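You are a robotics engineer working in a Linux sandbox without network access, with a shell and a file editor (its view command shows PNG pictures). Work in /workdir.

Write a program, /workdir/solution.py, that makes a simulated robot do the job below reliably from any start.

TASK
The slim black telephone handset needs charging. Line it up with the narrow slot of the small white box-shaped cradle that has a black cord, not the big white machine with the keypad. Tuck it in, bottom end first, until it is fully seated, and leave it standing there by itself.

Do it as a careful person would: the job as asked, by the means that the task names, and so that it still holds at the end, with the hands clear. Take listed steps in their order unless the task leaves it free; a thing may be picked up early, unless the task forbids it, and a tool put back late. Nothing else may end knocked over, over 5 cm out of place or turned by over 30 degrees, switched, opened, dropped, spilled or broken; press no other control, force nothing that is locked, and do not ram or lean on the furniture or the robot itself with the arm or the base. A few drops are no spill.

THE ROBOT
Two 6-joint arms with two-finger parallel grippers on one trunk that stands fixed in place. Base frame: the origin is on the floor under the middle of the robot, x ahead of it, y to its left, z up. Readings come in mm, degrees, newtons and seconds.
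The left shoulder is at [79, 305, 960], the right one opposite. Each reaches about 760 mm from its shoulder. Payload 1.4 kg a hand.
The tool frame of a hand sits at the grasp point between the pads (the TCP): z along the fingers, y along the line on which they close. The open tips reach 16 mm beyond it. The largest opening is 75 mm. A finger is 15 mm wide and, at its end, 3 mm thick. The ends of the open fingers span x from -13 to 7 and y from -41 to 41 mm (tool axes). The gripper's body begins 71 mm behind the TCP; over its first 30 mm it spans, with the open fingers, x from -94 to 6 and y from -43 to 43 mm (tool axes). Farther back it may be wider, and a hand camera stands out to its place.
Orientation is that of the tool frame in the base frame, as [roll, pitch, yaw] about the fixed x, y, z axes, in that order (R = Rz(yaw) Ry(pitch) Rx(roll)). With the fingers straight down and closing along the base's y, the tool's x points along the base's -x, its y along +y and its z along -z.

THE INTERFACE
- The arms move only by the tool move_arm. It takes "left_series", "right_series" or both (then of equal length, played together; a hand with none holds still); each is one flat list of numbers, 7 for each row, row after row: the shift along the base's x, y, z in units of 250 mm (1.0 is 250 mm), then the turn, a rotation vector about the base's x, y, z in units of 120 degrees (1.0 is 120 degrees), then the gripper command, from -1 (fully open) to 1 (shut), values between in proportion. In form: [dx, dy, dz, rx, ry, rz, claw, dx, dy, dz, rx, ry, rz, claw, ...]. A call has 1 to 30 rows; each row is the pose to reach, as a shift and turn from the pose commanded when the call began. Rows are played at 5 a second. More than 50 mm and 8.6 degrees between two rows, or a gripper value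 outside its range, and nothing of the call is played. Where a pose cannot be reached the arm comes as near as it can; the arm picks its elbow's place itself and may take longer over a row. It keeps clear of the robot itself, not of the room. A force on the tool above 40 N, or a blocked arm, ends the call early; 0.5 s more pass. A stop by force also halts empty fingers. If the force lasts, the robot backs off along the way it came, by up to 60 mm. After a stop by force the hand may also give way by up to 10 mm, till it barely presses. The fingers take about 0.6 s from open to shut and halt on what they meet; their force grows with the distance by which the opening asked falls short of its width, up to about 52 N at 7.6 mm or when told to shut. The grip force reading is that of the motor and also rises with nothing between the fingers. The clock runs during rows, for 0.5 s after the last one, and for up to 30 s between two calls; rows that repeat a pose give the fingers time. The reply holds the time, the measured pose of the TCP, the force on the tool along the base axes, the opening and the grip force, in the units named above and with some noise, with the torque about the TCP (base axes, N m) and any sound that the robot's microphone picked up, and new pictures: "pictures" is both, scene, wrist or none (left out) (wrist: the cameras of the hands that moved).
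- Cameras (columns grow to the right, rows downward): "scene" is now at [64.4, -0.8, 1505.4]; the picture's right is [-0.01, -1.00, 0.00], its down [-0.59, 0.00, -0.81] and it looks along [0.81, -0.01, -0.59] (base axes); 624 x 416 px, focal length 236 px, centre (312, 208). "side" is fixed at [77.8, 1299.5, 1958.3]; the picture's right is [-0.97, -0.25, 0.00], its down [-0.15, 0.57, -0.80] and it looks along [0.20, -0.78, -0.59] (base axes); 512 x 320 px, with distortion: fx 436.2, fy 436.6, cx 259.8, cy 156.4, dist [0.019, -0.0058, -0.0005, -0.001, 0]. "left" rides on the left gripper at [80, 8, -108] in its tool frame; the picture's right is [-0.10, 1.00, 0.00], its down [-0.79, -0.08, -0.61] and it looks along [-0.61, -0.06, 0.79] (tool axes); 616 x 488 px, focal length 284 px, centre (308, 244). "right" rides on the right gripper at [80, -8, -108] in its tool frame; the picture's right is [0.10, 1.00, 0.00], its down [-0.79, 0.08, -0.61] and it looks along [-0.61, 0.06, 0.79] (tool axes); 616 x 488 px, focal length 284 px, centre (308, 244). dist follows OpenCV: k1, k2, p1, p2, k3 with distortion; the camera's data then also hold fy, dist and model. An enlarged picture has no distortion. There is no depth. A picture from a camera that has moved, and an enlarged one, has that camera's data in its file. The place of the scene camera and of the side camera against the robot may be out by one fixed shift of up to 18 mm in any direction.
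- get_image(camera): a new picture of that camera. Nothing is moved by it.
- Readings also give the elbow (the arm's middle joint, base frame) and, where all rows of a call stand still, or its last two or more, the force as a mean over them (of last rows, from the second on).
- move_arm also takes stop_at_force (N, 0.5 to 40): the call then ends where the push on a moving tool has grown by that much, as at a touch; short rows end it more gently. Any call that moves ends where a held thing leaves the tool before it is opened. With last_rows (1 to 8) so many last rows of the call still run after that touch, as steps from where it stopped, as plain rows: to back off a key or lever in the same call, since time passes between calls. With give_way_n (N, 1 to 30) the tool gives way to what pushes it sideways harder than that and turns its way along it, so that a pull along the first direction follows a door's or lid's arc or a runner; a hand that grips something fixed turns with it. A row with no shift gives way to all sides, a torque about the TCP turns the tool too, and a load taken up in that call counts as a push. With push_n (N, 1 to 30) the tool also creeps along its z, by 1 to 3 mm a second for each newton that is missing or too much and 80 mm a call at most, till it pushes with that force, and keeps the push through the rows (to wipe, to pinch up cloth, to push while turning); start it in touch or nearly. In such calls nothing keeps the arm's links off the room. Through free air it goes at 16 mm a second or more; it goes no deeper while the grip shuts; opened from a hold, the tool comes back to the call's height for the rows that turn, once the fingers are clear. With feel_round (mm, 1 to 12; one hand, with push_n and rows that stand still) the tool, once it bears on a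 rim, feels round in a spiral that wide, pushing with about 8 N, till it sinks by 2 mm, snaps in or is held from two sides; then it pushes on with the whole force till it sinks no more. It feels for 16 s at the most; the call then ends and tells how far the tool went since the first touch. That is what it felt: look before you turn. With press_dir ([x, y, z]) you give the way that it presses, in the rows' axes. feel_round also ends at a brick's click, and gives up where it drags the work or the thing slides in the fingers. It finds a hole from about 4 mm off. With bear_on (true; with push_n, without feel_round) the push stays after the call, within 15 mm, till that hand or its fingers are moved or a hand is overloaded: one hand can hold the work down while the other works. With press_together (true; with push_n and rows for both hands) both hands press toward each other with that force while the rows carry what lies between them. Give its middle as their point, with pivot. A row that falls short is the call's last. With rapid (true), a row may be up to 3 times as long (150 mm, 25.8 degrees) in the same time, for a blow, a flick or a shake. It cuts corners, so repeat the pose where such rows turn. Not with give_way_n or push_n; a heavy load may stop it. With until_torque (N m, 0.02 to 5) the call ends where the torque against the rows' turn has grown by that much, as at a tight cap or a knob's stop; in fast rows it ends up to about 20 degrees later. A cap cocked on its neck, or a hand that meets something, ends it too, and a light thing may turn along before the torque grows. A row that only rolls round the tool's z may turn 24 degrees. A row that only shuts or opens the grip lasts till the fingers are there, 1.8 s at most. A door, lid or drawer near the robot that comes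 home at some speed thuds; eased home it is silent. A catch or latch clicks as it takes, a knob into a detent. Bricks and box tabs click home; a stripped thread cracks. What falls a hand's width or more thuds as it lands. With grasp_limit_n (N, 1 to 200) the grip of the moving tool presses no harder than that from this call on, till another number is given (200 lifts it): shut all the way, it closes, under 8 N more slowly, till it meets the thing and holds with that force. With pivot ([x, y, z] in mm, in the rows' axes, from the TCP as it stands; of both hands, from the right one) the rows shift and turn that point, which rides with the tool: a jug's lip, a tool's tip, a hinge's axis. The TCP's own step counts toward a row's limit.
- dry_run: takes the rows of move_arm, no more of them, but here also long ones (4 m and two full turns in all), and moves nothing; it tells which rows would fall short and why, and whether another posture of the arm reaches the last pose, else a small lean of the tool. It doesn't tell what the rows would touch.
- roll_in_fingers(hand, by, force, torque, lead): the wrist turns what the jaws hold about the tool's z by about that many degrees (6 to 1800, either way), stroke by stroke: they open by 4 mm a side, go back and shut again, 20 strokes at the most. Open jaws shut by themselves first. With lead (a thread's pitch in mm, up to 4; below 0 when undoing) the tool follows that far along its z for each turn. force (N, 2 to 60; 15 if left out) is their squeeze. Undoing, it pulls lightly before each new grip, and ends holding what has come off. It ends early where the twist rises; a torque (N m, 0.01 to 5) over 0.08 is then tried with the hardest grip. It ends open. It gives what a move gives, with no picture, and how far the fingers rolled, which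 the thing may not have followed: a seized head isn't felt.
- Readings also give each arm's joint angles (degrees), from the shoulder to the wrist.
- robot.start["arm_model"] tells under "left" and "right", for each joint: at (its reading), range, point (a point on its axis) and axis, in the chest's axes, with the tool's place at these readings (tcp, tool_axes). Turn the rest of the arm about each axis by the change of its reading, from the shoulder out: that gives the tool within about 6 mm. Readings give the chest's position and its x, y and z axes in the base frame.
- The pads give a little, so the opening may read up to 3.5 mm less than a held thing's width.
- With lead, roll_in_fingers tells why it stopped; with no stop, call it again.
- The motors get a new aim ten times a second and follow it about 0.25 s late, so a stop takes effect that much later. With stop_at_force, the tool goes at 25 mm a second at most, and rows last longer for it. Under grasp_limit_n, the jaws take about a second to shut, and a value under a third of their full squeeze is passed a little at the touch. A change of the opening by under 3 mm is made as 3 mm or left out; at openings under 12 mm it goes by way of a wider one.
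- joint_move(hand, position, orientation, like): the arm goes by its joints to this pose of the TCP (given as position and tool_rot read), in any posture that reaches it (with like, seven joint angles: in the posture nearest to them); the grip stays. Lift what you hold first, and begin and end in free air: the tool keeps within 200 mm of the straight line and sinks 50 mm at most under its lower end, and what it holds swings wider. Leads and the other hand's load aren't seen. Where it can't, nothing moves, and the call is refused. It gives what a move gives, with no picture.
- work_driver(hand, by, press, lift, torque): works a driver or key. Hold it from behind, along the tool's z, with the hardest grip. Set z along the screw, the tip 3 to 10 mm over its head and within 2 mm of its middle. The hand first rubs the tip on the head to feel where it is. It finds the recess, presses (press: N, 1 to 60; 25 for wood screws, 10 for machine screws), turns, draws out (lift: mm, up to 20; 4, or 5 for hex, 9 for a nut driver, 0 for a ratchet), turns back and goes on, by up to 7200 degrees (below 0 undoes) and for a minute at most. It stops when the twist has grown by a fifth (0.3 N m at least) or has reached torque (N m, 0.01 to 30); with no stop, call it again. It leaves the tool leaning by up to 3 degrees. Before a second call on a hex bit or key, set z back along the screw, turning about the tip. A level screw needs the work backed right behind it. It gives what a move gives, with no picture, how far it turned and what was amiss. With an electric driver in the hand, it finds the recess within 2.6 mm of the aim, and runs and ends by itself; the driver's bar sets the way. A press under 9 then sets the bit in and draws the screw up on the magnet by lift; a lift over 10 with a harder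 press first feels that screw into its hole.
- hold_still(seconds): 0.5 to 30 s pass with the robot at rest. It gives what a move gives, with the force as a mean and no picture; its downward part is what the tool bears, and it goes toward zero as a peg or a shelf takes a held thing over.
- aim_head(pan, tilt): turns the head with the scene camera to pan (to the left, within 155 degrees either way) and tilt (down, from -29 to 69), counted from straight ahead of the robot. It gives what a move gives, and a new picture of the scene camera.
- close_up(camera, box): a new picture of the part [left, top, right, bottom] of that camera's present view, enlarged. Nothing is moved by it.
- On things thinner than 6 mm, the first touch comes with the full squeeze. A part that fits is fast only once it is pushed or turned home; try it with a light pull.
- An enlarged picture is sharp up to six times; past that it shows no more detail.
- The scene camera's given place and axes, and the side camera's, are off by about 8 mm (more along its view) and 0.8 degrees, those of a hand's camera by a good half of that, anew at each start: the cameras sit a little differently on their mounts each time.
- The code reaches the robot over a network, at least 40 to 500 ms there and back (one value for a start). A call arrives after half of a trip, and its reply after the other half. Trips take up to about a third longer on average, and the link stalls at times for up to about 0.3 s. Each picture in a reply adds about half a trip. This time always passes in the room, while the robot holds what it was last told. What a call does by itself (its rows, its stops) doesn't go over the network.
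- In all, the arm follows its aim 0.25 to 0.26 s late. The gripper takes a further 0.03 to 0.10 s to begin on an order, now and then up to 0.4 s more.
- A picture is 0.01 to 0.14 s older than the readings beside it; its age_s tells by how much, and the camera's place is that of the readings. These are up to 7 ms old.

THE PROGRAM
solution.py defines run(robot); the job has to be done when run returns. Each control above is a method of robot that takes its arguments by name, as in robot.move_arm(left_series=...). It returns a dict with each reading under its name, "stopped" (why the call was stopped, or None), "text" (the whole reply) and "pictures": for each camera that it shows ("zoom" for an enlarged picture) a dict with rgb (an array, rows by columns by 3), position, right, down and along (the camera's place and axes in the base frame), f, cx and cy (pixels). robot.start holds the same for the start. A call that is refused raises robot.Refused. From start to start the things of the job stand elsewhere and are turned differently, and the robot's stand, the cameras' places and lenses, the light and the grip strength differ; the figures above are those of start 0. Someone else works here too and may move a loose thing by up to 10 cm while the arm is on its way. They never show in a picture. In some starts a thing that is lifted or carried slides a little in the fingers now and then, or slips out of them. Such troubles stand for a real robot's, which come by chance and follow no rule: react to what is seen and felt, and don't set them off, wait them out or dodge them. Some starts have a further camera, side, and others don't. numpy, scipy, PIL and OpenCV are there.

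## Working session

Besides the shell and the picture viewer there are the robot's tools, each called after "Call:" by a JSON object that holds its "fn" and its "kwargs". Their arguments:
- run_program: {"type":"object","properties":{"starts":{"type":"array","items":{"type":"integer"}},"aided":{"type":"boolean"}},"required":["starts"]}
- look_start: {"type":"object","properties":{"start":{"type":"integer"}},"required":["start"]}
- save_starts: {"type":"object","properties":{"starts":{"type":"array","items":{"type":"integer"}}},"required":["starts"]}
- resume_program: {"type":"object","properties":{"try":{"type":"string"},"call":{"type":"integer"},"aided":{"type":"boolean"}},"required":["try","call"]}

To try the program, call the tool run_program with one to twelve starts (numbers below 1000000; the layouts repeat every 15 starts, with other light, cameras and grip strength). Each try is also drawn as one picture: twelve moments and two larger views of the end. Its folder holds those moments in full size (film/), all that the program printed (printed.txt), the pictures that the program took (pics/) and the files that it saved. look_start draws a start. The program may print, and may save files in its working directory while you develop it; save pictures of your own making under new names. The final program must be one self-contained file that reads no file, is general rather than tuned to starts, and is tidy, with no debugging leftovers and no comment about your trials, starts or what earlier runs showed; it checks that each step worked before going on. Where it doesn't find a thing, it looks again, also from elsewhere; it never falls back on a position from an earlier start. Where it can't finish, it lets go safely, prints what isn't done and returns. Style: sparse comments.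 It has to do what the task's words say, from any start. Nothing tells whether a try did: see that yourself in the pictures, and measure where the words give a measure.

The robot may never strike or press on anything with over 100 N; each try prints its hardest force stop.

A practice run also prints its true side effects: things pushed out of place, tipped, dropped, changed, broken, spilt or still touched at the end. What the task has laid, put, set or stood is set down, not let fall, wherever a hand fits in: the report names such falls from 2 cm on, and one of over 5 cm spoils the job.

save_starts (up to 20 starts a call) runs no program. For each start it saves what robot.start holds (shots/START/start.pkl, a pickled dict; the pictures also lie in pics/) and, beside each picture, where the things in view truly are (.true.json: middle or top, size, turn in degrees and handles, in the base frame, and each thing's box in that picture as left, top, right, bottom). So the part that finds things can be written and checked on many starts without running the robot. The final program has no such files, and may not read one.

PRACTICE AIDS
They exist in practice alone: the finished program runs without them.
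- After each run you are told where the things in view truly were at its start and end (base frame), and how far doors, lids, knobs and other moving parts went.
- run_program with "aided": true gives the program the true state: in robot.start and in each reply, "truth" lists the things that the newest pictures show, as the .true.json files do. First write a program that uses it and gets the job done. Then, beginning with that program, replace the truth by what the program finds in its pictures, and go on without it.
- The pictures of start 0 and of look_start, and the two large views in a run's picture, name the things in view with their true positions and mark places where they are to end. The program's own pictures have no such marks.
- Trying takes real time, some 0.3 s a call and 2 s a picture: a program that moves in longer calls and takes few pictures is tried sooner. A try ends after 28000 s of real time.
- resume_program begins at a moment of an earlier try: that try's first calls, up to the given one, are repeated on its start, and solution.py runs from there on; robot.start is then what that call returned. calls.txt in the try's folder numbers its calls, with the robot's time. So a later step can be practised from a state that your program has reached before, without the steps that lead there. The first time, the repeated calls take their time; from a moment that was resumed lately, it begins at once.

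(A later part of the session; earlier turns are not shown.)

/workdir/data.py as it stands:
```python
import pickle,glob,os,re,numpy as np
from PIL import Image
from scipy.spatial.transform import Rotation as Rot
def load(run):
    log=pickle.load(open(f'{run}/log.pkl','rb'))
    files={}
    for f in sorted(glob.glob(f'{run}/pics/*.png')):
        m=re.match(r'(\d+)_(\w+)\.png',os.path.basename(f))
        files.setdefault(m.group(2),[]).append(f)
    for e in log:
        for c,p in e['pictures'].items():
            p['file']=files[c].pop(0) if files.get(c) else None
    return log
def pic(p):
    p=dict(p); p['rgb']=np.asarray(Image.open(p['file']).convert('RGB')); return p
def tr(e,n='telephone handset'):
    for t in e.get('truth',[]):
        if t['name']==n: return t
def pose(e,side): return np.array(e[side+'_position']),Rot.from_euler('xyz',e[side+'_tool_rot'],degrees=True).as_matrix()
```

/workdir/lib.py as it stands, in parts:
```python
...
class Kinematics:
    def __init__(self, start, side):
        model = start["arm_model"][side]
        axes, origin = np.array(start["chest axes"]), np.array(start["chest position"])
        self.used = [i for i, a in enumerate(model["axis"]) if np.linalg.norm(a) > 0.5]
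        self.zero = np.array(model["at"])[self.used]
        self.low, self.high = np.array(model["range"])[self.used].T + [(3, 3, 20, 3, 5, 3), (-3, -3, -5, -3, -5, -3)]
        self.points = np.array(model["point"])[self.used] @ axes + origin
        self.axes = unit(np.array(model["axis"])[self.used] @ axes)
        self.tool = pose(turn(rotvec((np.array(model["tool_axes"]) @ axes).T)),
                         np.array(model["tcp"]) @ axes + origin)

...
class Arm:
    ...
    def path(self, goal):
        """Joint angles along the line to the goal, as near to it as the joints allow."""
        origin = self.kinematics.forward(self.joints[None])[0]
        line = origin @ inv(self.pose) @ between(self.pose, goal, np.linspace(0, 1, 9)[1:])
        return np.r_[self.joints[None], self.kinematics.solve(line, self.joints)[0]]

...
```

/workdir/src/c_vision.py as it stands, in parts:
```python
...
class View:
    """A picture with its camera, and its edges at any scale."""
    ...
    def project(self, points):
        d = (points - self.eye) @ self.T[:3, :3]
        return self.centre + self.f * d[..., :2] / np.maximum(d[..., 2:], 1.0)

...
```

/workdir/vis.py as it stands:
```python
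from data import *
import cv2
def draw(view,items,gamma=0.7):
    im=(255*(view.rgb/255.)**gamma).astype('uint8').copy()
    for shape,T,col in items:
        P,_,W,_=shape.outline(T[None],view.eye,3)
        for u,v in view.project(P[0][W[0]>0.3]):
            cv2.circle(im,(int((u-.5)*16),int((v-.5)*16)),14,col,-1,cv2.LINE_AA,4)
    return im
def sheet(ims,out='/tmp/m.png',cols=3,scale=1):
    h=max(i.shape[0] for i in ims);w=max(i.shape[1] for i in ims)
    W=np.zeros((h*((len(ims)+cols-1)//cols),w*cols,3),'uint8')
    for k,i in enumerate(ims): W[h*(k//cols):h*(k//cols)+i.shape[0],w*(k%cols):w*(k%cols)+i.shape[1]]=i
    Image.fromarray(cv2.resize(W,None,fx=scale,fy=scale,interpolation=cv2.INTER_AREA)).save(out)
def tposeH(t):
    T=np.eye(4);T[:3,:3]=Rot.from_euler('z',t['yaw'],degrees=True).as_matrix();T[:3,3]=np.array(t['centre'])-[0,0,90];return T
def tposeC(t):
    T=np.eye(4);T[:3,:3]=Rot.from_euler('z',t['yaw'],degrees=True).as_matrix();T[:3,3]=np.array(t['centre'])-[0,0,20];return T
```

Call:
{"fn": "run_program", "kwargs": {"starts": [45,51,56,103,311,71,203,52], "aided": true}}

```text
start 45: the program ran to its end; ended at 166 s after 98 calls; force stops 0; side effects: none; picture: runs/026_start45/film.png
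truly, at the start (base frame, mm): telephone handset middle [527.0, -73.0, 1005.0], turned -137.0 degrees; phone cradle slot top [600.0, -160.0, 926.0], turned 90.0 degrees; amber tumbler middle [435.0, 230.0, 965.0], turned -2.0 degrees; phone cradle middle [600.0, -160.0, 935.0], turned 0.0 degrees; tissue box middle [530.0, 450.0, 1005.0], turned -88.0 degrees; trail mix pouch middle [530.0, 260.0, 1000.0], turned -35.0 degrees; phone cradle cord middle [705.0, -234.0, 839.0]; phone cradle plug middle [700.0, -212.0, 800.0], turned 0.0 degrees; candy dish cover middle [440.0, 50.0, 945.0], turned -2.0 degrees; dog treat bag middle [680.0, -340.0, 615.0], turned -20.0 degrees; end cupboard left door middle [409.0, 390.0, 493.0], turned to 0.0 degrees (shut 0.0, open 100.0); recipe box middle [560.0, 690.0, 943.0], turned -90.0 degrees; recipe box lid middle [559.0, 690.0, 984.0], turned to -0.0 degrees (shut 0.0, open 105.0); glasses case middle [700.0, 220.0, 926.0], turned -80.0 degrees; glasses case lid middle [700.0, 220.0, 952.0], turned to -0.0 degrees (shut 0.0, open 105.0)
truly, at the end (base frame, mm): telephone handset middle [604.0, -161.0, 1017.0], turned 179.0 degrees; phone cradle slot top [600.0, -160.0, 926.0], turned 90.0 degrees; trail mix pouch middle [530.0, 260.0, 1000.0], turned -35.0 degrees; amber tumbler middle [435.0, 230.0, 965.0], turned -2.0 degrees; tissue box middle [530.0, 450.0, 1005.0], turned -88.0 degrees; phone cradle middle [600.0, -160.0, 935.0], turned 0.0 degrees; candy dish cover middle [440.0, 50.0, 945.0], turned -2.0 degrees; recipe box lid middle [559.0, 690.0, 984.0], turned to -0.0 degrees (shut 0.0, open 105.0); stud finder middle [740.0, 420.0, 1000.0], turned -60.0 degrees
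truly, parts that move: end cupboard left door turns from 0 (shut) to 100 (open) degrees: 0 at the start, 0 to 0 on the way, 0 at the end; recipe box lid turns from 0 (shut) to 105 (open) degrees: -0 at the start, -0 to -0 on the way, -0 at the end; glasses case lid turns from 0 (shut) to 105 (open) degrees: -0 at the start, -0 to -0 on the way, -0 at the end; card index box lid turns from 0 (shut) to 105 (open) degrees: -0 at the start, -0 to -0 on the way, -0 at the end; blind vane turns from -15 (shut) to 60 (open) degrees: 0 at the start, 0 to 0 on the way, 0 at the end
Setback: the handset slipped out of the fingers.
The handset stands in its cradle.

start 51: the program ran to its end; ended at 178 s after 111 calls; force stops 0; side effects: none; picture: runs/026_start51/film.png
truly, at the start (base frame, mm): telephone handset middle [547.0, -15.0, 1005.0], turned 40.0 degrees; phone cradle slot top [550.0, -160.0, 926.0], turned 90.0 degrees; phone cradle middle [550.0, -160.0, 935.0], turned 0.0 degrees; tissue box middle [480.0, 450.0, 1005.0], turned -88.0 degrees; phone cradle cord middle [655.0, -234.0, 839.0]; phone cradle plug middle [650.0, -212.0, 800.0], turned 0.0 degrees; amber tumbler middle [385.0, 230.0, 965.0], turned -2.0 degrees; trail mix pouch middle [480.0, 260.0, 1000.0], turned -35.0 degrees; cork coaster middle [385.0, 730.0, 919.0], turned 9.0 degrees; candy dish cover middle [390.0, 50.0, 945.0], turned -2.0 degrees; recipe box lid middle [509.0, 690.0, 984.0], turned to -0.0 degrees (shut 0.0, open 105.0); dog treat bag middle [630.0, -340.0, 615.0], turned -20.0 degrees; recipe box middle [510.0, 690.0, 943.0], turned -90.0 degrees
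truly, at the end (base frame, mm): telephone handset middle [554.0, -161.0, 1017.0], turned 1.0 degrees; phone cradle slot top [550.0, -160.0, 926.0], turned 90.0 degrees; trail mix pouch middle [480.0, 260.0, 1000.0], turned -35.0 degrees; tissue box middle [480.0, 450.0, 1005.0], turned -88.0 degrees; amber tumbler middle [385.0, 230.0, 965.0], turned -2.0 degrees; phone cradle middle [550.0, -160.0, 935.0], turned 0.0 degrees; stud finder middle [690.0, 420.0, 1000.0], turned -60.0 degrees; recipe box lid middle [509.0, 690.0, 984.0], turned to -0.0 degrees (shut 0.0, open 105.0); candy dish cover middle [390.0, 50.0, 945.0], turned -2.0 degrees; glasses case lid middle [650.0, 220.0, 952.0], turned to -0.0 degrees (shut 0.0, open 105.0); recipe box middle [510.0, 690.0, 943.0], turned -90.0 degrees; card index box lid middle [660.0, 650.0, 1062.0], turned to -0.0 degrees (shut 0.0, open 105.0); glasses case middle [650.0, 220.0, 926.0], turned -80.0 degrees
truly, parts that move: recipe box lid turns from 0 (shut) to 105 (open) degrees: -0 at the start, -0 to -0 on the way, -0 at the end; card index box lid turns from 0 (shut) to 105 (open) degrees: -0 at the start, -0 to -0 on the way, -0 at the end; glasses case lid turns from 0 (shut) to 105 (open) degrees: -0 at the start, -0 to -0 on the way, -0 at the end; blind vane turns from -15 (shut) to 60 (open) degrees: 0 at the start, 0 to 0 on the way, 0 at the end
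Setback: the handset slid down in the fingers.
The handset stands in its cradle.

start 56: the program ran to its end; ended at 275 s after 151 calls; force stops 0; side effects: none; picture: runs/026_start56/film.png
truly, at the start (base frame, mm): telephone handset middle [593.0, 154.0, 1005.0], turned 135.0 degrees; phone cradle slot top [550.0, -110.0, 926.0], turned 90.0 degrees; phone cradle middle [550.0, -110.0, 935.0], turned 0.0 degrees; amber tumbler middle [385.0, 280.0, 965.0], turned -2.0 degrees; tissue box middle [480.0, 500.0, 1005.0], turned -88.0 degrees; phone cradle cord middle [655.0, -184.0, 839.0]; trail mix pouch middle [480.0, 310.0, 1000.0], turned -35.0 degrees; phone cradle plug middle [650.0, -162.0, 800.0], turned 0.0 degrees; dog treat bag middle [630.0, -290.0, 615.0], turned -20.0 degrees; cork coaster middle [385.0, 780.0, 919.0], turned 9.0 degrees; recipe box lid middle [509.0, 740.0, 984.0], turned to -0.0 degrees (shut 0.0, open 105.0); recipe box middle [510.0, 740.0, 943.0], turned -90.0 degrees; candy dish cover middle [390.0, 100.0, 945.0], turned -2.0 degrees
truly, at the end (base frame, mm): telephone handset middle [554.0, -112.0, 1017.0], turned 180.0 degrees; phone cradle slot top [550.0, -110.0, 926.0], turned 90.0 degrees; trail mix pouch middle [480.0, 310.0, 1000.0], turned -35.0 degrees; amber tumbler middle [385.0, 280.0, 965.0], turned -2.0 degrees; tissue box middle [480.0, 500.0, 1005.0], turned -88.0 degrees; candy dish cover middle [390.0, 100.0, 945.0], turned -2.0 degrees; glasses case lid middle [650.0, 270.0, 952.0], turned to -0.0 degrees (shut 0.0, open 105.0); stud finder middle [690.0, 470.0, 1000.0], turned -60.0 degrees; glasses case middle [650.0, 270.0, 926.0], turned -80.0 degrees; phone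 cradle middle [550.0, -110.0, 935.0], turned 0.0 degrees
truly, parts that move: recipe box lid turns from 0 (shut) to 105 (open) degrees: -0 at the start, -0 to -0 on the way, -0 at the end; card index box lid turns from 0 (shut) to 105 (open) degrees: -0 at the start, -0 to -0 on the way, -0 at the end; glasses case lid turns from 0 (shut) to 105 (open) degrees: -0 at the start, -0 to -0 on the way, -0 at the end
Setback: the handset slid down in the fingers.
The handset stands in its cradle.

start 103: the program ran to its end; ended at 114 s after 68 calls; force stops 0; side effects: none; picture: runs/026_start103/film.png
truly, at the start (base frame, mm): telephone handset middle [582.0, 76.0, 1005.0], turned -137.0 degrees; phone cradle slot top [550.0, -160.0, 926.0], turned 90.0 degrees; phone cradle middle [550.0, -160.0, 935.0], turned 0.0 degrees; tissue box middle [480.0, 450.0, 1005.0], turned -88.0 degrees; phone cradle cord middle [655.0, -234.0, 839.0]; phone cradle plug middle [650.0, -212.0, 800.0], turned 0.0 degrees; amber tumbler middle [385.0, 230.0, 965.0], turned -2.0 degrees; trail mix pouch middle [480.0, 260.0, 1000.0], turned -35.0 degrees; cork coaster middle [385.0, 730.0, 919.0], turned 9.0 degrees; candy dish cover middle [390.0, 50.0, 945.0], turned -2.0 degrees; recipe box lid middle [509.0, 690.0, 984.0], turned to -0.0 degrees (shut 0.0, open 105.0); dog treat bag middle [630.0, -340.0, 615.0], turned -20.0 degrees; recipe box middle [510.0, 690.0, 943.0], turned -90.0 degrees
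truly, at the end (base frame, mm): telephone handset middle [554.0, -158.0, 1017.0], turned 180.0 degrees; phone cradle slot top [550.0, -160.0, 926.0], turned 90.0 degrees; trail mix pouch middle [480.0, 260.0, 1000.0], turned -35.0 degrees; tissue box middle [480.0, 450.0, 1005.0], turned -88.0 degrees; amber tumbler middle [385.0, 230.0, 965.0], turned -2.0 degrees; stud finder middle [690.0, 420.0, 1000.0], turned -60.0 degrees; phone cradle middle [550.0, -160.0, 935.0], turned 0.0 degrees; recipe box lid middle [509.0, 690.0, 984.0], turned to -0.0 degrees (shut 0.0, open 105.0); candy dish cover middle [390.0, 50.0, 945.0], turned -2.0 degrees; glasses case lid middle [650.0, 220.0, 952.0], turned to -0.0 degrees (shut 0.0, open 105.0); card index box lid middle [660.0, 650.0, 1062.0], turned to -0.0 degrees (shut 0.0, open 105.0); recipe box middle [510.0, 690.0, 943.0], turned -90.0 degrees
truly, parts that move: recipe box lid turns from 0 (shut) to 105 (open) degrees: -0 at the start, -0 to -0 on the way, -0 at the end; card index box lid turns from 0 (shut) to 105 (open) degrees: -0 at the start, -0 to -0 on the way, -0 at the end; glasses case lid turns from 0 (shut) to 105 (open) degrees: -0 at the start, -0 to -0 on the way, -0 at the end
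The handset stands in its cradle.

start 311: the program ran to its end; ended at 264 s after 150 calls; force stops 0; side effects: none; picture: runs/026_start311/film.png
truly, at the start (base frame, mm): telephone handset middle [593.0, 154.0, 1005.0], turned 135.0 degrees; phone cradle slot top [550.0, -110.0, 926.0], turned 90.0 degrees; phone cradle middle [550.0, -110.0, 935.0], turned 0.0 degrees; amber tumbler middle [385.0, 280.0, 965.0], turned -2.0 degrees; tissue box middle [480.0, 500.0, 1005.0], turned -88.0 degrees; phone cradle cord middle [655.0, -184.0, 839.0]; trail mix pouch middle [480.0, 310.0, 1000.0], turned -35.0 degrees; dog treat bag middle [630.0, -290.0, 615.0], turned -20.0 degrees; cork coaster middle [385.0, 780.0, 919.0], turned 9.0 degrees; recipe box lid middle [509.0, 740.0, 984.0], turned to -0.0 degrees (shut 0.0, open 105.0); recipe box middle [510.0, 740.0, 943.0], turned -90.0 degrees; candy dish cover middle [390.0, 100.0, 945.0], turned -2.0 degrees
truly, at the end (base frame, mm): telephone handset middle [554.0, -111.0, 1017.0], turned 0.0 degrees; phone cradle slot top [550.0, -110.0, 926.0], turned 90.0 degrees; trail mix pouch middle [480.0, 310.0, 1000.0], turned -35.0 degrees; amber tumbler middle [385.0, 280.0, 965.0], turned -2.0 degrees; tissue box middle [480.0, 500.0, 1005.0], turned -88.0 degrees; candy dish cover middle [390.0, 100.0, 945.0], turned -2.0 degrees; stud finder middle [690.0, 470.0, 1000.0], turned -60.0 degrees; glasses case lid middle [650.0, 270.0, 952.0], turned to -0.0 degrees (shut 0.0, open 105.0); glasses case middle [650.0, 270.0, 926.0], turned -80.0 degrees; phone cradle middle [550.0, -110.0, 935.0], turned 0.0 degrees
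truly, parts that move: recipe box lid turns from 0 (shut) to 105 (open) degrees: -0 at the start, -0 to -0 on the way, -0 at the end; card index box lid turns from 0 (shut) to 105 (open) degrees: -0 at the start, -0 to -0 on the way, -0 at the end; glasses case lid turns from 0 (shut) to 105 (open) degrees: -0 at the start, -0 to -0 on the way, -0 at the end; blind vane turns from -15 (shut) to 60 (open) degrees: 0 at the start, 0 to 0 on the way, 0 at the end
Setback: the handset slipped out of the fingers.
The handset stands in its cradle.

start 71: the program ran to its end; ended at 199 s after 115 calls; force stops 0; side effects: none; picture: runs/026_start71/film.png
truly, at the start (base frame, mm): telephone handset middle [593.0, 154.0, 1005.0], turned 135.0 degrees; phone cradle slot top [550.0, -110.0, 926.0], turned 90.0 degrees; phone cradle middle [550.0, -110.0, 935.0], turned 0.0 degrees; amber tumbler middle [385.0, 280.0, 965.0], turned -2.0 degrees; tissue box middle [480.0, 500.0, 1005.0], turned -88.0 degrees; phone cradle cord middle [655.0, -184.0, 839.0]; trail mix pouch middle [480.0, 310.0, 1000.0], turned -35.0 degrees; dog treat bag middle [630.0, -290.0, 615.0], turned -20.0 degrees; cork coaster middle [385.0, 780.0, 919.0], turned 9.0 degrees; recipe box lid middle [509.0, 740.0, 984.0], turned to -0.0 degrees (shut 0.0, open 105.0); recipe box middle [510.0, 740.0, 943.0], turned -90.0 degrees; candy dish cover middle [390.0, 100.0, 945.0], turned -2.0 degrees
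truly, at the end (base frame, mm): telephone handset middle [554.0, -112.0, 1017.0], turned 180.0 degrees; phone cradle slot top [550.0, -110.0, 926.0], turned 90.0 degrees; trail mix pouch middle [480.0, 310.0, 1000.0], turned -35.0 degrees; amber tumbler middle [385.0, 280.0, 965.0], turned -2.0 degrees; tissue box middle [480.0, 500.0, 1005.0], turned -88.0 degrees; candy dish cover middle [390.0, 100.0, 945.0], turned -2.0 degrees; glasses case lid middle [650.0, 270.0, 952.0], turned to -0.0 degrees (shut 0.0, open 105.0); stud finder middle [690.0, 470.0, 1000.0], turned -60.0 degrees; glasses case middle [650.0, 270.0, 926.0], turned -80.0 degrees; phone cradle middle [550.0, -110.0, 935.0], turned 0.0 degrees
truly, parts that move: recipe box lid turns from 0 (shut) to 105 (open) degrees: -0 at the start, -0 to -0 on the way, -0 at the end; card index box lid turns from 0 (shut) to 105 (open) degrees: -0 at the start, -0 to -0 on the way, -0 at the end; glasses case lid turns from 0 (shut) to 105 (open) degrees: -0 at the start, -0 to -0 on the way, -0 at the end; blind vane turns from -15 (shut) to 60 (open) degrees: 0 at the start, 0 to 0 on the way, 0 at the end
The handset stands in its cradle.

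start 203: the program ran to its end; ended at 120 s after 69 calls; force stops 0; side effects: none; picture: runs/026_start203/film.png
truly, at the start (base frame, mm): telephone handset middle [616.0, 120.0, 1005.0], turned -13.0 degrees; phone cradle slot top [550.0, -60.0, 926.0], turned 90.0 degrees; amber tumbler middle [385.0, 330.0, 965.0], turned -2.0 degrees; tissue box middle [480.0, 550.0, 1005.0], turned -88.0 degrees; trail mix pouch middle [480.0, 360.0, 1000.0], turned -35.0 degrees; phone cradle middle [550.0, -60.0, 935.0], turned 0.0 degrees; phone cradle cord middle [655.0, -134.0, 839.0]; dog treat bag middle [630.0, -240.0, 615.0], turned -20.0 degrees; candy dish cover middle [390.0, 150.0, 945.0], turned -2.0 degrees; cork coaster middle [385.0, 830.0, 919.0], turned 9.0 degrees; recipe box lid middle [509.0, 790.0, 984.0], turned to -0.0 degrees (shut 0.0, open 105.0); recipe box middle [510.0, 790.0, 943.0], turned -90.0 degrees; glasses case lid middle [650.0, 320.0, 952.0], turned to -0.0 degrees (shut 0.0, open 105.0)
truly, at the end (base frame, mm): telephone handset middle [553.0, -64.0, 1017.0], turned -1.0 degrees; phone cradle slot top [550.0, -60.0, 926.0], turned 90.0 degrees; trail mix pouch middle [480.0, 360.0, 1000.0], turned -35.0 degrees; amber tumbler middle [385.0, 330.0, 965.0], turned -2.0 degrees; tissue box middle [480.0, 550.0, 1005.0], turned -88.0 degrees; candy dish cover middle [390.0, 150.0, 945.0], turned -2.0 degrees; glasses case lid middle [650.0, 320.0, 952.0], turned to -0.0 degrees (shut 0.0, open 105.0); glasses case middle [650.0, 320.0, 926.0], turned -80.0 degrees; stud finder middle [690.0, 520.0, 1000.0], turned -60.0 degrees
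truly, parts that move: recipe box lid turns from 0 (shut) to 105 (open) degrees: -0 at the start, -0 to -0 on the way, -0 at the end; glasses case lid turns from 0 (shut) to 105 (open) degrees: -0 at the start, -0 to -0 on the way, -0 at the end; blind vane turns from -15 (shut) to 60 (open) degrees: 0 at the start, 0 to 0 on the way, 0 at the end; blind vane turns from -15 (shut) to 60 (open) degrees: 0 at the start, 0 to 0 on the way, 0 at the end; blind vane turns from -15 (shut) to 60 (open) degrees: 0 at the start, 0 to 0 on the way, 0 at the end; blind vane turns from -15 (shut) to 60 (open) degrees: 0 at the start, 0 to 0 on the way, 0 at the end
The handset stands in its cradle.

start 52: the program ran to its end; ended at 706 s after 431 calls; force stops 0; side effects: none; picture: runs/026_start52/film.png
truly, at the start (base frame, mm): telephone handset middle [534.0, 158.0, 1005.0], turned 81.0 degrees; phone cradle slot top [550.0, -110.0, 926.0], turned 90.0 degrees; amber tumbler middle [385.0, 280.0, 965.0], turned -2.0 degrees; phone cradle middle [550.0, -110.0, 935.0], turned 0.0 degrees; tissue box middle [480.0, 500.0, 1005.0], turned -88.0 degrees; trail mix pouch middle [480.0, 310.0, 1000.0], turned -35.0 degrees; phone cradle cord middle [655.0, -184.0, 839.0]; phone cradle plug middle [650.0, -162.0, 800.0], turned 0.0 degrees; dog treat bag middle [630.0, -290.0, 615.0], turned -20.0 degrees; cork coaster middle [385.0, 780.0, 919.0], turned 9.0 degrees; recipe box lid middle [509.0, 740.0, 984.0], turned to -0.0 degrees (shut 0.0, open 105.0); candy dish cover middle [390.0, 100.0, 945.0], turned -2.0 degrees; recipe box middle [510.0, 740.0, 943.0], turned -90.0 degrees
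truly, at the end (base frame, mm): telephone handset middle [570.0, 242.0, 929.0], turned 165.0 degrees; phone cradle slot top [550.0, -110.0, 926.0], turned 90.0 degrees; trail mix pouch middle [480.0, 310.0, 1000.0], turned -35.0 degrees; amber tumbler middle [385.0, 280.0, 965.0], turned -2.0 degrees; tissue box middle [480.0, 500.0, 1005.0], turned -88.0 degrees; candy dish cover middle [390.0, 100.0, 945.0], turned -2.0 degrees; stud finder middle [690.0, 470.0, 1000.0], turned -60.0 degrees; glasses case lid middle [654.0, 273.0, 952.0], turned to -0.0 degrees (shut 0.0, open 105.0); glasses case middle [655.0, 273.0, 926.0], turned -78.0 degrees; phone cradle middle [550.0, -110.0, 935.0], turned 0.0 degrees; recipe box lid middle [509.0, 740.0, 984.0], turned to -0.0 degrees (shut 0.0, open 105.0)
truly, parts that move: recipe box lid turns from 0 (shut) to 105 (open) degrees: -0 at the start, -0 to -0 on the way, -0 at the end; card index box lid turns from 0 (shut) to 105 (open) degrees: -0 at the start, -0 to -0 on the way, -0 at the end; glasses case lid turns from 0 (shut) to 105 (open) degrees: -0 at the start, -0 to -0 on the way, -0 at the end
Setback: the handset slipped out of the fingers.
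Setback: the handset isn't in sight.
Setback: the handset isn't where it was.
Setback: the handset isn't in sight.
Setback: the handset isn't in sight.
Setback: the handset isn't in sight.
Setback: the handset isn't where it was.
Setback: the handset isn't where it was.
Setback: the handset isn't in sight.
Setback: the handset isn't in sight.
Not done: the handset isn't seated in its cradle.
```

```bash
cd /workdir && python3 rep.py runs/026_start52 m 14 42 | grep -v " move " ; python3 - <<'E'
from rep import *
L=load('runs/026_start52')
for i in range(24,42):
    h=tr(L[i]); print(i,L[i]['call'],h and (h['centre'],h['tilt'],h['yaw']))
E
```

```text
14 survey <544.3 164.5 915.0 y83 t0.0,0.0> <565.5 -102.0 915.0 y0 t0.0,0.0>  TRUE H[534.0, 158.0, 1005.0] y81.0 C[550.0, -110.0, 935.0] y0.0
14 plan 1 <565.5 -102.0 927.0 y0 t0.0,0.0> 106.27 [ 0.1  1.  -0.1] -10 9.19 0.00 0.00 30.17 
  15 t26 r d[174.4 433.7  23.8] w[ 21.8 -30.9  70.9] n16 -> [ 509.9   52.4 1217.2] g74.9 
  16 t29 r d[  -0.4   -6.5 -132.2] w[-0.5  1.1 -0.1] n9 -> [ 510.5   51.  1082.1] g74.9 
17 refit <530.3 164.5 927.7 y82 t2.0,2.3> 0.96 0.97  TRUE H[534.0, 158.0, 1005.0] y81.0
17 aim <534.6 160.7 927.5 y83 t0.0,0.0> 
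  18 t32 r d[ 4.8 46.3 -1.6] w[ 0.9 -1.1 -0.5] n4 -> [ 512.9   91.8 1085.7] g74.9 
  19 t33 r d[  1.9   2.7 -11.6] w[-0.4  1.   0. ] n3 -> [ 514.7   95.3 1076.2] g74.9 
20 refit <526.5 167.7 926.7 y83 t2.9,2.4> 0.91 0.97  TRUE H[534.0, 158.0, 1005.0] y81.0
20 aim <530.9 162.3 926.5 y83 t0.0,0.0> 
  21 t37 r d[  5.   29.7 -20.8] w[-0.4  0.2  0.1] n4 -> [ 519.1  125.4 1052.7] g74.9 
22 refit <525.9 160.0 926.1 y79 t1.1,2.8> 1.00 0.98  TRUE H[534.0, 158.0, 1005.0] y81.0
22 aim <531.0 158.0 926.0 y83 t0.0,0.0> 
  23 t40 r d[  8.3  20.2 -12.9] w[ 0.3 -0.4 -0.3] n3 -> [ 529.3  145.5 1040.1] g74.9 
24 refit <523.8 157.5 926.6 y84 t-0.0,2.9> 1.00 0.99  TRUE H[534.0, 158.0, 1005.0] y81.0
24 aim <529.2 157.5 926.5 y83 t0.0,0.0> 
  25 t43 r d[-0.1 12.  -7.4] w[0.  0.2 0.2] n3 -> [ 528.6  156.7 1031.1] g74.9 
26 refit <524.3 158.2 926.6 y-97 t1.0,2.5> 0.99 0.99  TRUE H[534.0, 158.0, 1005.0] y81.0
26 aim <528.9 156.4 926.5 y83 t0.0,0.0> 
  27 t50 r d[0. 0. 0.] w[0. 0. 0.] n7 -> [ 528.7  158.7 1035.6] g27.7 
  28 t52 r d[-2.5 -2.1 39.4] w[-0.4 -0.7  0. ] n4 -> [ 526.1  157.1 1041.5] g27.7 
  29 t53 r d[ 2.6  1.6 34.1] w[ 2.3 -3.2 -0.1] n4 -> [ 530.2  159.1 1074.5] g28.5 
  30 t56 r d[ 0.   2.6 45.4] w[-0.3  1.6  0.7] n7 -> [ 530.6  159.5 1150.4] g0.0 stopped in row 6 (right hand): the held thing left the tool; the commanded pose is now the measured one
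  31 t59 r d[0. 0. 0.] w[0. 0. 0.] n7 -> [ 530.6  159.6 1150.4] g74.9 
31 setback the handset slipped out of the fingers 
  32 t61 r d[0. 0. 0.] w[0. 0. 0.] n7 -> [ 530.6  159.6 1150.4] g74.9 
  33 t63 r d[-21.5 -64.9  40.6] w[ 0.2 -1.  -0.3] n8 -> [ 512.6   99.3 1185.9] g74.9 
  34 t64 r d[ -5.2 -30.7  51.4] w[-0.2  0.4 -0. ] n4 -> [ 506.7   66.9 1234.7] g74.9 
  35 t68 r d[-167.2 -448.3  -34.4] w[-21.8  32.4 -71.5] n17 -> [ 335.4 -383.  1207.5] g74.9 
39 locate scene True <378.4 294.3 905.9 y-139 t0.1,0.0> 0.59 0.61 
40 locate scene True <404.4 318.9 916.9 y-128 t-0.2,-0.8> 0.66 0.42 
41 locate scene True <706.6 -177.6 901.8 y167 t0.2,0.4> 0.53 0.60 
42 locate scene False <566.4 -102.2 902.6 y0 t-0.1,-0.4> 0.96 0.93 
end clock 706.2
24 get_image ([534.0, 158.0, 1005.0], 0, 81.0)
25 move_arm ([534.0, 158.0, 1005.0], 0, 81.0)
26 get_image ([534.0, 158.0, 1005.0], 0, 81.0)
27 move_arm ([535.0, 158.0, 1005.0], 1, 75.0)
28 move_arm ([531.0, 156.0, 1009.0], 3, 75.0)
29 move_arm ([538.0, 162.0, 1006.0], 2, 74.0)
30 move_arm ([570.0, 242.0, 929.0], 90, 165.0)
31 move_arm ([570.0, 242.0, 929.0], 90, 165.0)
32 move_arm ([570.0, 242.0, 929.0], 90, 165.0)
33 move_arm ([570.0, 242.0, 929.0], 90, 165.0)
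34 move_arm ([570.0, 242.0, 929.0], 90, 165.0)
35 move_arm ([570.0, 242.0, 929.0], 90, 165.0)
36 aim_head ([570.0, 242.0, 929.0], 90, 165.0)
37 close_up ([570.0, 242.0, 929.0], 90, 165.0)
38 close_up ([570.0, 242.0, 929.0], 90, 165.0)
39 close_up ([570.0, 242.0, 929.0], 90, 165.0)
40 close_up ([570.0, 242.0, 929.0], 90, 165.0)
41 close_up ([570.0, 242.0, 929.0], 90, 165.0)
```

View /workdir/runs/026_start52/film.png

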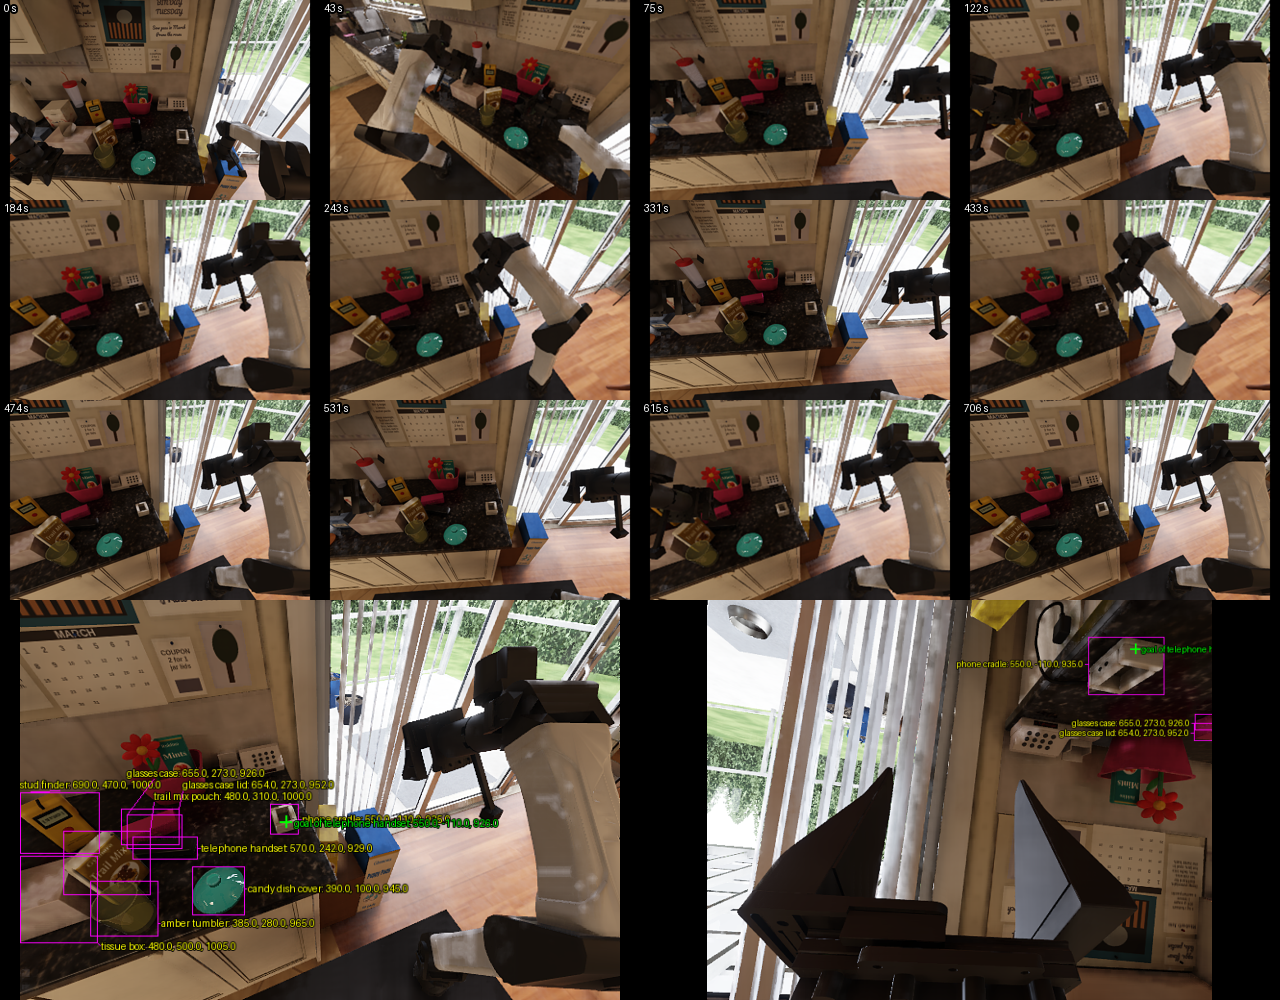

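```bash
cd /workdir && cat > t63.py <<'E'
from rep import *
import os
for run in sorted([r for r in glob.glob('runs/0*_start*') if r[5:8]>=sys.argv[1]]):
    if not os.path.exists(run+'/log.pkl'): continue
    L=load(run)
    for i,e in enumerate(L):
        if e['call']!='move_arm' or 'truth' not in e: continue
        k=[k for k in e['kw'] if 'series' in k][0]; side=k.split('_')[0]; r=np.reshape(e['kw'][k],(-1,7))
        if r[-1,6]>0.9 and not r[:,:6].any() and e[side+'_grip_width']>15:
            z=e[side+'_position'][2]; h0=tr(e); s=''
            for f in L[i+1:i+4]:
                if f['call']!='move_arm' or k not in f['kw']: break
                r=np.reshape(f['kw'][k],(-1,7)); h=tr(f)
                s+=' | cmd%3.0f up%4.0f H%4.0f t%2.0f F%5.1f g%4.1f'%(r[-1,2]*250,f[side+'_position'][2]-z,h['centre'][2]-h0['centre'][2] if h else np.nan,h['tilt'] if h else np.nan,f[side+'_contact_force'][2],f[side+'_grip_width'])
            print(run[5:].ljust(12),'%3d'%i,'F%5.1f'%e[side+'_contact_force'][2],s)
E
python3 t63.py 023
```

```text
023_start302  24 F  0.8  | cmd 38 up   5 H   3 t 4 F -2.5 g27.8 | cmd 33 up  39 H   4 t 1 F -3.3 g27.8 | cmd 28 up  78 H  44 t 1 F -3.2 g27.8
023_start311  24 F  0.0  | cmd 41 up  12 H  11 t 2 F -4.5 g51.1 | cmd 22 up  36 H  35 t 1 F -4.2 g51.1 | cmd 35 up  86 H  85 t 1 F -3.6 g50.2
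023_start311  64 F  1.1  | cmd 33 up   2 H   2 t 4 F -4.6 g27.8 | cmd 32 up  34 H  32 t 1 F -6.3 g27.8 | cmd 37 up  80 H  79 t 1 F -4.5 g27.8
024_start103  24 F -0.5  | cmd 34 up  12 H   0 t 4 F -0.1 g27.8 | cmd 22 up  30 H   0 t 3 F -0.2 g27.8 | cmd 40 up  75 H  44 t 3 F -6.4 g27.8
024_start103  65 F -0.4  | cmd 33 up   3 H   1 t 5 F -3.6 g27.8 | cmd 31 up  28 H  19 t 4 F -5.1 g28.0 | cmd 42 up  87 H  79 t 4 F -5.4 g27.8
024_start302  24 F  1.0  | cmd 39 up   5 H   3 t 4 F -5.4 g27.8 | cmd 33 up  44 H   2 t 1 F -2.1 g27.8 | cmd 24 up  78 H  38 t 2 F -4.6 g27.8
024_start302  62 F  2.1  | cmd 42 up   8 H   4 t 2 F -4.2 g27.8 | cmd 29 up  32 H  27 t 2 F -3.5 g27.8 | cmd 50 up  90 H  85 t 2 F -4.4 g27.8
024_start306  27 F  0.0  | cmd  0 up   0 H  -1 t 1 F  0.4 g74.5 | cmd  0 up   0 H  -1 t 1 F  0.0 g74.5 | cmd 44 up  50 H  -1 t 0 F  0.2 g74.5
024_start306  56 F  0.5  | cmd 40 up   4 H   3 t 6 F -4.4 g28.0 | cmd 29 up  40 H   1 t 0 F -3.3 g28.0 | cmd 45 up  79 H  40 t 1 F -5.8 g28.0
024_start306  96 F  2.5  | cmd 41 up   7 H   6 t 4 F -4.0 g28.0 | cmd 32 up  38 H  36 t 1 F -2.4 g28.0 | cmd 43 up  84 H  82 t 1 F -5.6 g28.0
024_start311  25 F  0.3  | cmd 36 up   4 H   2 t 2 F -2.9 g50.5 | cmd 30 up  29 H  27 t 2 F -3.8 g50.5 | cmd 43 up  88 H  86 t 3 F -7.3 g50.4
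024_start311  69 F -0.8  | cmd 26 up  12 H  12 t 2 F -3.7 g27.8 | cmd 22 up  37 H  36 t 2 F -0.6 g27.8 | cmd 41 up  82 H  83 t 2 F -5.4 g27.8
024_start51   25 F  0.5  | cmd 31 up  16 H  17 t 2 F -4.9 g27.8 | cmd 17 up  33 H  32 t 0 F -1.3 g27.8 | cmd 41 up  87 H  88 t 1 F -7.6 g27.8
024_start56   25 F  0.0  | cmd 21 up   3 H   3 t 4 F -3.5 g49.9 | cmd 44 up  35 H  33 t 1 F -4.1 g49.9 | cmd 34 up  83 H  82 t 0 F -3.6 g49.9
024_start56   64 F  0.9  | cmd 43 up  29 H   0 t 1 F -0.7 g27.8 | cmd  7 up  30 H   1 t 0 F -2.4 g27.8 | cmd 44 up  81 H  52 t 0 F -2.0 g27.8
024_start56  102 F  1.0  | cmd 36 up  17 H  16 t 1 F -3.7 g27.8 | cmd 18 up  33 H  33 t 1 F -4.6 g27.8 | cmd 52 up  85 H  81 t 2 F -4.5 g27.8
024_start67   29 F -0.4  | cmd 26 up  13 H  13 t 1 F -3.4 g28.6 | cmd 21 up  36 H  37 t 2 F -5.6 g28.4 | cmd 31 up  80 H  81 t 1 F -4.7 g28.4
024_start71   26 F -1.0  | cmd 34 up  10 H   9 t 2 F -3.8 g27.8 | cmd 24 up  33 H  32 t 1 F -4.1 g27.8 | cmd 39 up  86 H  85 t 2 F -5.0 g27.8
024_start71   68 F -0.1  | cmd 22 up   8 H   8 t 4 F -1.8 g27.8 | cmd 39 up  32 H  31 t 2 F -5.6 g27.8 | cmd 39 up  86 H  83 t 2 F -4.6 g27.8
025_start100  32 F  1.5  | cmd 39 up   4 H   2 t 4 F -4.7 g27.8 | cmd 31 up  33 H  31 t 3 F -3.4 g27.8 | cmd 35 up  89 H  85 t 3 F -6.6 g27.8
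025_start202  27 F  1.2  | cmd 32 up   4 H   3 t 1 F -3.6 g27.8 | cmd 33 up  37 H  34 t 3 F -5.3 g27.8 | cmd 34 up  82 H  82 t 3 F -7.1 g27.8
025_start302  26 F  1.1  | cmd 32 up   2 H   2 t 5 F -4.1 g27.8 | cmd 35 up  37 H  32 t 1 F -2.0 g27.8 | cmd 31 up  84 H  80 t 1 F -4.7 g27.8
025_start306  26 F  0.2  | cmd 42 up  16 H  16 t 2 F -6.2 g28.0 | cmd 20 up  30 H  29 t 1 F -6.0 g28.0 | cmd 39 up  87 H  87 t 0 F -7.2 g28.0
025_start45   27 F  0.5  | cmd 37 up  18 H   0 t 0 F  0.0 g27.9 | cmd 16 up  26 H   8 t 0 F -4.8 g27.9 | cmd 59 up  87 H  35 t 1 F -4.2 g27.9
025_start45   65 F  0.3  | cmd 38 up  10 H   9 t 3 F -4.9 g27.9 | cmd 28 up  36 H  33 t 1 F -3.2 g27.9 | cmd 47 up  86 H  81 t 3 F -4.5 g27.9
025_start45  112 F  0.8  | cmd 35 up   6 H   5 t 3 F -4.3 g27.9 | cmd 31 up  36 H  35 t 1 F -5.0 g27.9 | cmd 34 up  78 H  77 t 1 F -4.2 g27.9
025_start45  164 F  1.6  | cmd 34 up   3 H   3 t 4 F -6.0 g27.9 | cmd 34 up  36 H  34 t 1 F -4.9 g27.9 | cmd 37 up  77 H  76 t 1 F -4.1 g27.9
025_start45  213 F  1.1  | cmd 37 up   6 H   5 t 3 F -2.4 g27.9 | cmd 28 up  35 H  34 t 1 F -4.0 g27.9 | cmd 50 up  85 H  84 t 1 F -4.3 g27.9
025_start67   30 F  0.8  | cmd 39 up   8 H   7 t 2 F -3.1 g27.9 | cmd 26 up  33 H  31 t 1 F -3.9 g27.9 | cmd 35 up  86 H  86 t 1 F -5.4 g27.9
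026_start103  26 F  0.7  | cmd 41 up   5 H   2 t 5 F -4.0 g27.8 | cmd 35 up  45 H  43 t 4 F -2.2 g27.8 | cmd 38 up  97 H  96 t 4 F -4.6 g27.8
026_start203  28 F  0.7  | cmd 35 up   4 H   2 t 6 F -3.6 g27.8 | cmd 36 up  41 H  39 t 3 F -1.3 g27.8 | cmd 59 up 100 H  99 t 3 F -6.1 g27.8
026_start311  26 F  0.4  | cmd 43 up   3 H   0 t 3 F -4.4 g50.4 | cmd 37 up  56 H   0 t 2 F -3.8 g35.8 | cmd  0 up  56 H  -1 t 0 F -0.8 g74.5
026_start311  61 F -0.3  | cmd 36 up  26 H  26 t 2 F -5.7 g50.0 | cmd 16 up  42 H  42 t 1 F -3.5 g50.0 | cmd 58 up 101 H 101 t 1 F -6.0 g50.0
026_start311 103 F  0.6  | cmd 46 up  11 H  10 t 3 F -5.5 g27.8 | cmd 29 up  40 H  39 t 1 F -5.1 g27.8 | cmd 45 up 101 H 101 t 1 F -3.7 g27.8
026_start45   26 F  0.3  | cmd 37 up  15 H   0 t 0 F -3.4 g28.6 | cmd 25 up  38 H  22 t 2 F -3.7 g27.9 | cmd 49 up 103 H   1 t 2 F  1.4 g13.3
026_start45   56 F -0.5  | cmd 35 up  13 H  12 t 3 F -3.7 g27.9 | cmd 27 up  39 H  38 t 1 F -3.9 g27.9 | cmd 50 up  96 H  93 t 1 F -3.3 g27.9
026_start51   28 F -0.3  | cmd 38 up  12 H   0 t 0 F -3.8 g28.3 | cmd 28 up  46 H   5 t 1 F -2.1 g27.8 | cmd 40 up  95 H  55 t 1 F -5.7 g27.8
026_start51   70 F -0.4  | cmd 34 up  13 H   0 t 0 F -2.6 g28.3 | cmd 27 up  32 H  18 t 1 F -1.8 g27.8 | cmd 57 up 106 H  92 t 4 F -5.0 g27.8
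026_start52   27 F  1.0  | cmd 39 up   6 H   4 t 3 F -3.4 g27.7 | cmd 34 up  39 H   1 t 2 F -2.6 g28.5 | cmd 45 up 115 H -76 t90 F  0.4 g 0.0
026_start56   27 F  1.0  | cmd 31 up  13 H  12 t 3 F -5.6 g28.3 | cmd 27 up  39 H  38 t 0 F -6.4 g28.3 | cmd 51 up 104 H  96 t 2 F -5.1 g27.8
026_start56   67 F -0.4  | cmd 36 up  12 H  12 t 3 F -4.9 g27.8 | cmd 28 up  42 H   1 t 2 F -3.0 g27.8 | cmd 48 up  99 H  58 t 2 F -8.5 g27.8
026_start56  109 F  0.7  | cmd 35 up   9 H   8 t 3 F -4.3 g27.8 | cmd 31 up  37 H  37 t 2 F -4.2 g27.8 | cmd 52 up 107 H 107 t 2 F -8.2 g27.8
026_start71   27 F  1.1  | cmd 26 up  13 H  12 t 3 F -3.7 g27.8 | cmd 40 up  38 H  36 t 1 F -4.0 g27.8 | cmd 49 up 100 H 100 t 1 F -5.9 g27.8
026_start71   70 F  0.3  | cmd 37 up  18 H   0 t 0 F -2.9 g28.5 | cmd 23 up  37 H  19 t 1 F -4.2 g27.8 | cmd 52 up 100 H  83 t 3 F -4.5 g27.8
```

```bash
cd /workdir && cat > t64.py <<'E'
from rep import *
import os
ims=[]
for run in sorted(glob.glob('runs/0*_start*')):
    if not os.path.exists(run+'/log.pkl'): continue
    try: L=load(run)
    except Exception as e: continue
    ly=[(i,tr(e)) for i,e in enumerate(L) if tr(e) and tr(e)['tilt']>45]
    if not ly: continue
    i0,h=ly[-1]; print(run,ly[0][0],h, [tr(e) for e in L if tr(e)][0]['centre'])
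    for i,_ in ly:
        if L[i]['call']=='close_up' and L[i]['kw']['camera']=='scene':
            v=View(pic(L[i]['pictures']['zoom'])); uv=v.project(np.array(h['centre']))
            if (uv>90).all() and (uv<v.size-90).all():
                im=(255*(v.rgb/255.)**.55).astype('uint8'); u,w=uv.astype(int)
                im=cv2.resize(np.pad(im,((150,150),(150,150),(0,0)))[w+50:w+250,u+25:u+275],None,fx=2,fy=2); cv2.putText(im,run[5:],(2,20),0,.7,(255,255,0),2); ims.append(im); break
sheet(ims,cols=3,scale=1)
m=L[0]
import pickle
S=pickle.load(open(glob.glob('shots/*/start.pkl')[0],'rb')); print(S['arm_model']['right']['range'])
E
python3 t64.py
```

```text
runs/006_start13 33 {'name': 'telephone handset', 'centre': [454.0, -159.0, 962.0], 'size': [50.0, 28.0, 180.0], 'yaw': 0.0, 'tilt': 109, 'foot_top_z': [909.0, 1015.0]} [582.0, 76.0, 1005.0]
runs/006_start7 34 {'name': 'telephone handset', 'centre': [454.0, -35.0, 946.0], 'size': [50.0, 28.0, 180.0], 'yaw': 176.0, 'tilt': 88, 'foot_top_z': [918.0, 974.0]} [534.0, 158.0, 1005.0]
runs/010_start45 20 {'name': 'telephone handset', 'centre': [652.0, -78.0, 929.0], 'size': [50.0, 28.0, 180.0], 'yaw': -149.0, 'tilt': 90, 'foot_top_z': [915.0, 943.0]} [527.0, -73.0, 1005.0]
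runs/014_start67 79 {'name': 'telephone handset', 'centre': [624.0, 229.0, 961.0], 'size': [50.0, 28.0, 180.0], 'yaw': 126.0, 'tilt': 70, 'foot_top_z': [915.0, 1007.0]} [534.0, 158.0, 1005.0]
runs/014_start71 26 {'name': 'telephone handset', 'centre': [569.0, 279.0, 929.0], 'size': [50.0, 28.0, 180.0], 'yaw': 167.0, 'tilt': 90, 'foot_top_z': [915.0, 943.0]} [593.0, 154.0, 1005.0]
runs/017_start56 26 {'name': 'telephone handset', 'centre': [596.0, 311.0, 929.0], 'size': [50.0, 28.0, 180.0], 'yaw': 173.0, 'tilt': 90, 'foot_top_z': [915.0, 943.0]} [593.0, 154.0, 1005.0]
runs/017_start67 23 {'name': 'telephone handset', 'centre': [588.0, 294.0, 929.0], 'size': [50.0, 28.0, 180.0], 'yaw': 177.0, 'tilt': 90, 'foot_top_z': [915.0, 943.0]} [534.0, 158.0, 1005.0]
runs/018_start56 66 {'name': 'telephone handset', 'centre': [650.0, -63.0, 940.0], 'size': [50.0, 28.0, 180.0], 'yaw': -131.0, 'tilt': 90, 'foot_top_z': [915.0, 965.0]} [593.0, 154.0, 1005.0]
runs/026_start52 30 {'name': 'telephone handset', 'centre': [570.0, 242.0, 929.0], 'size': [50.0, 28.0, 180.0], 'yaw': 165.0, 'tilt': 90, 'foot_top_z': [915.0, 943.0]} [534.0, 158.0, 1005.0]
[[-148.0, 173.0], [-88.0, 118.0], [0.0, 0.0], [2.0, 175.0], [-88.0, 88.0], [2.0, 178.0], [-118.0, 118.0]]
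```

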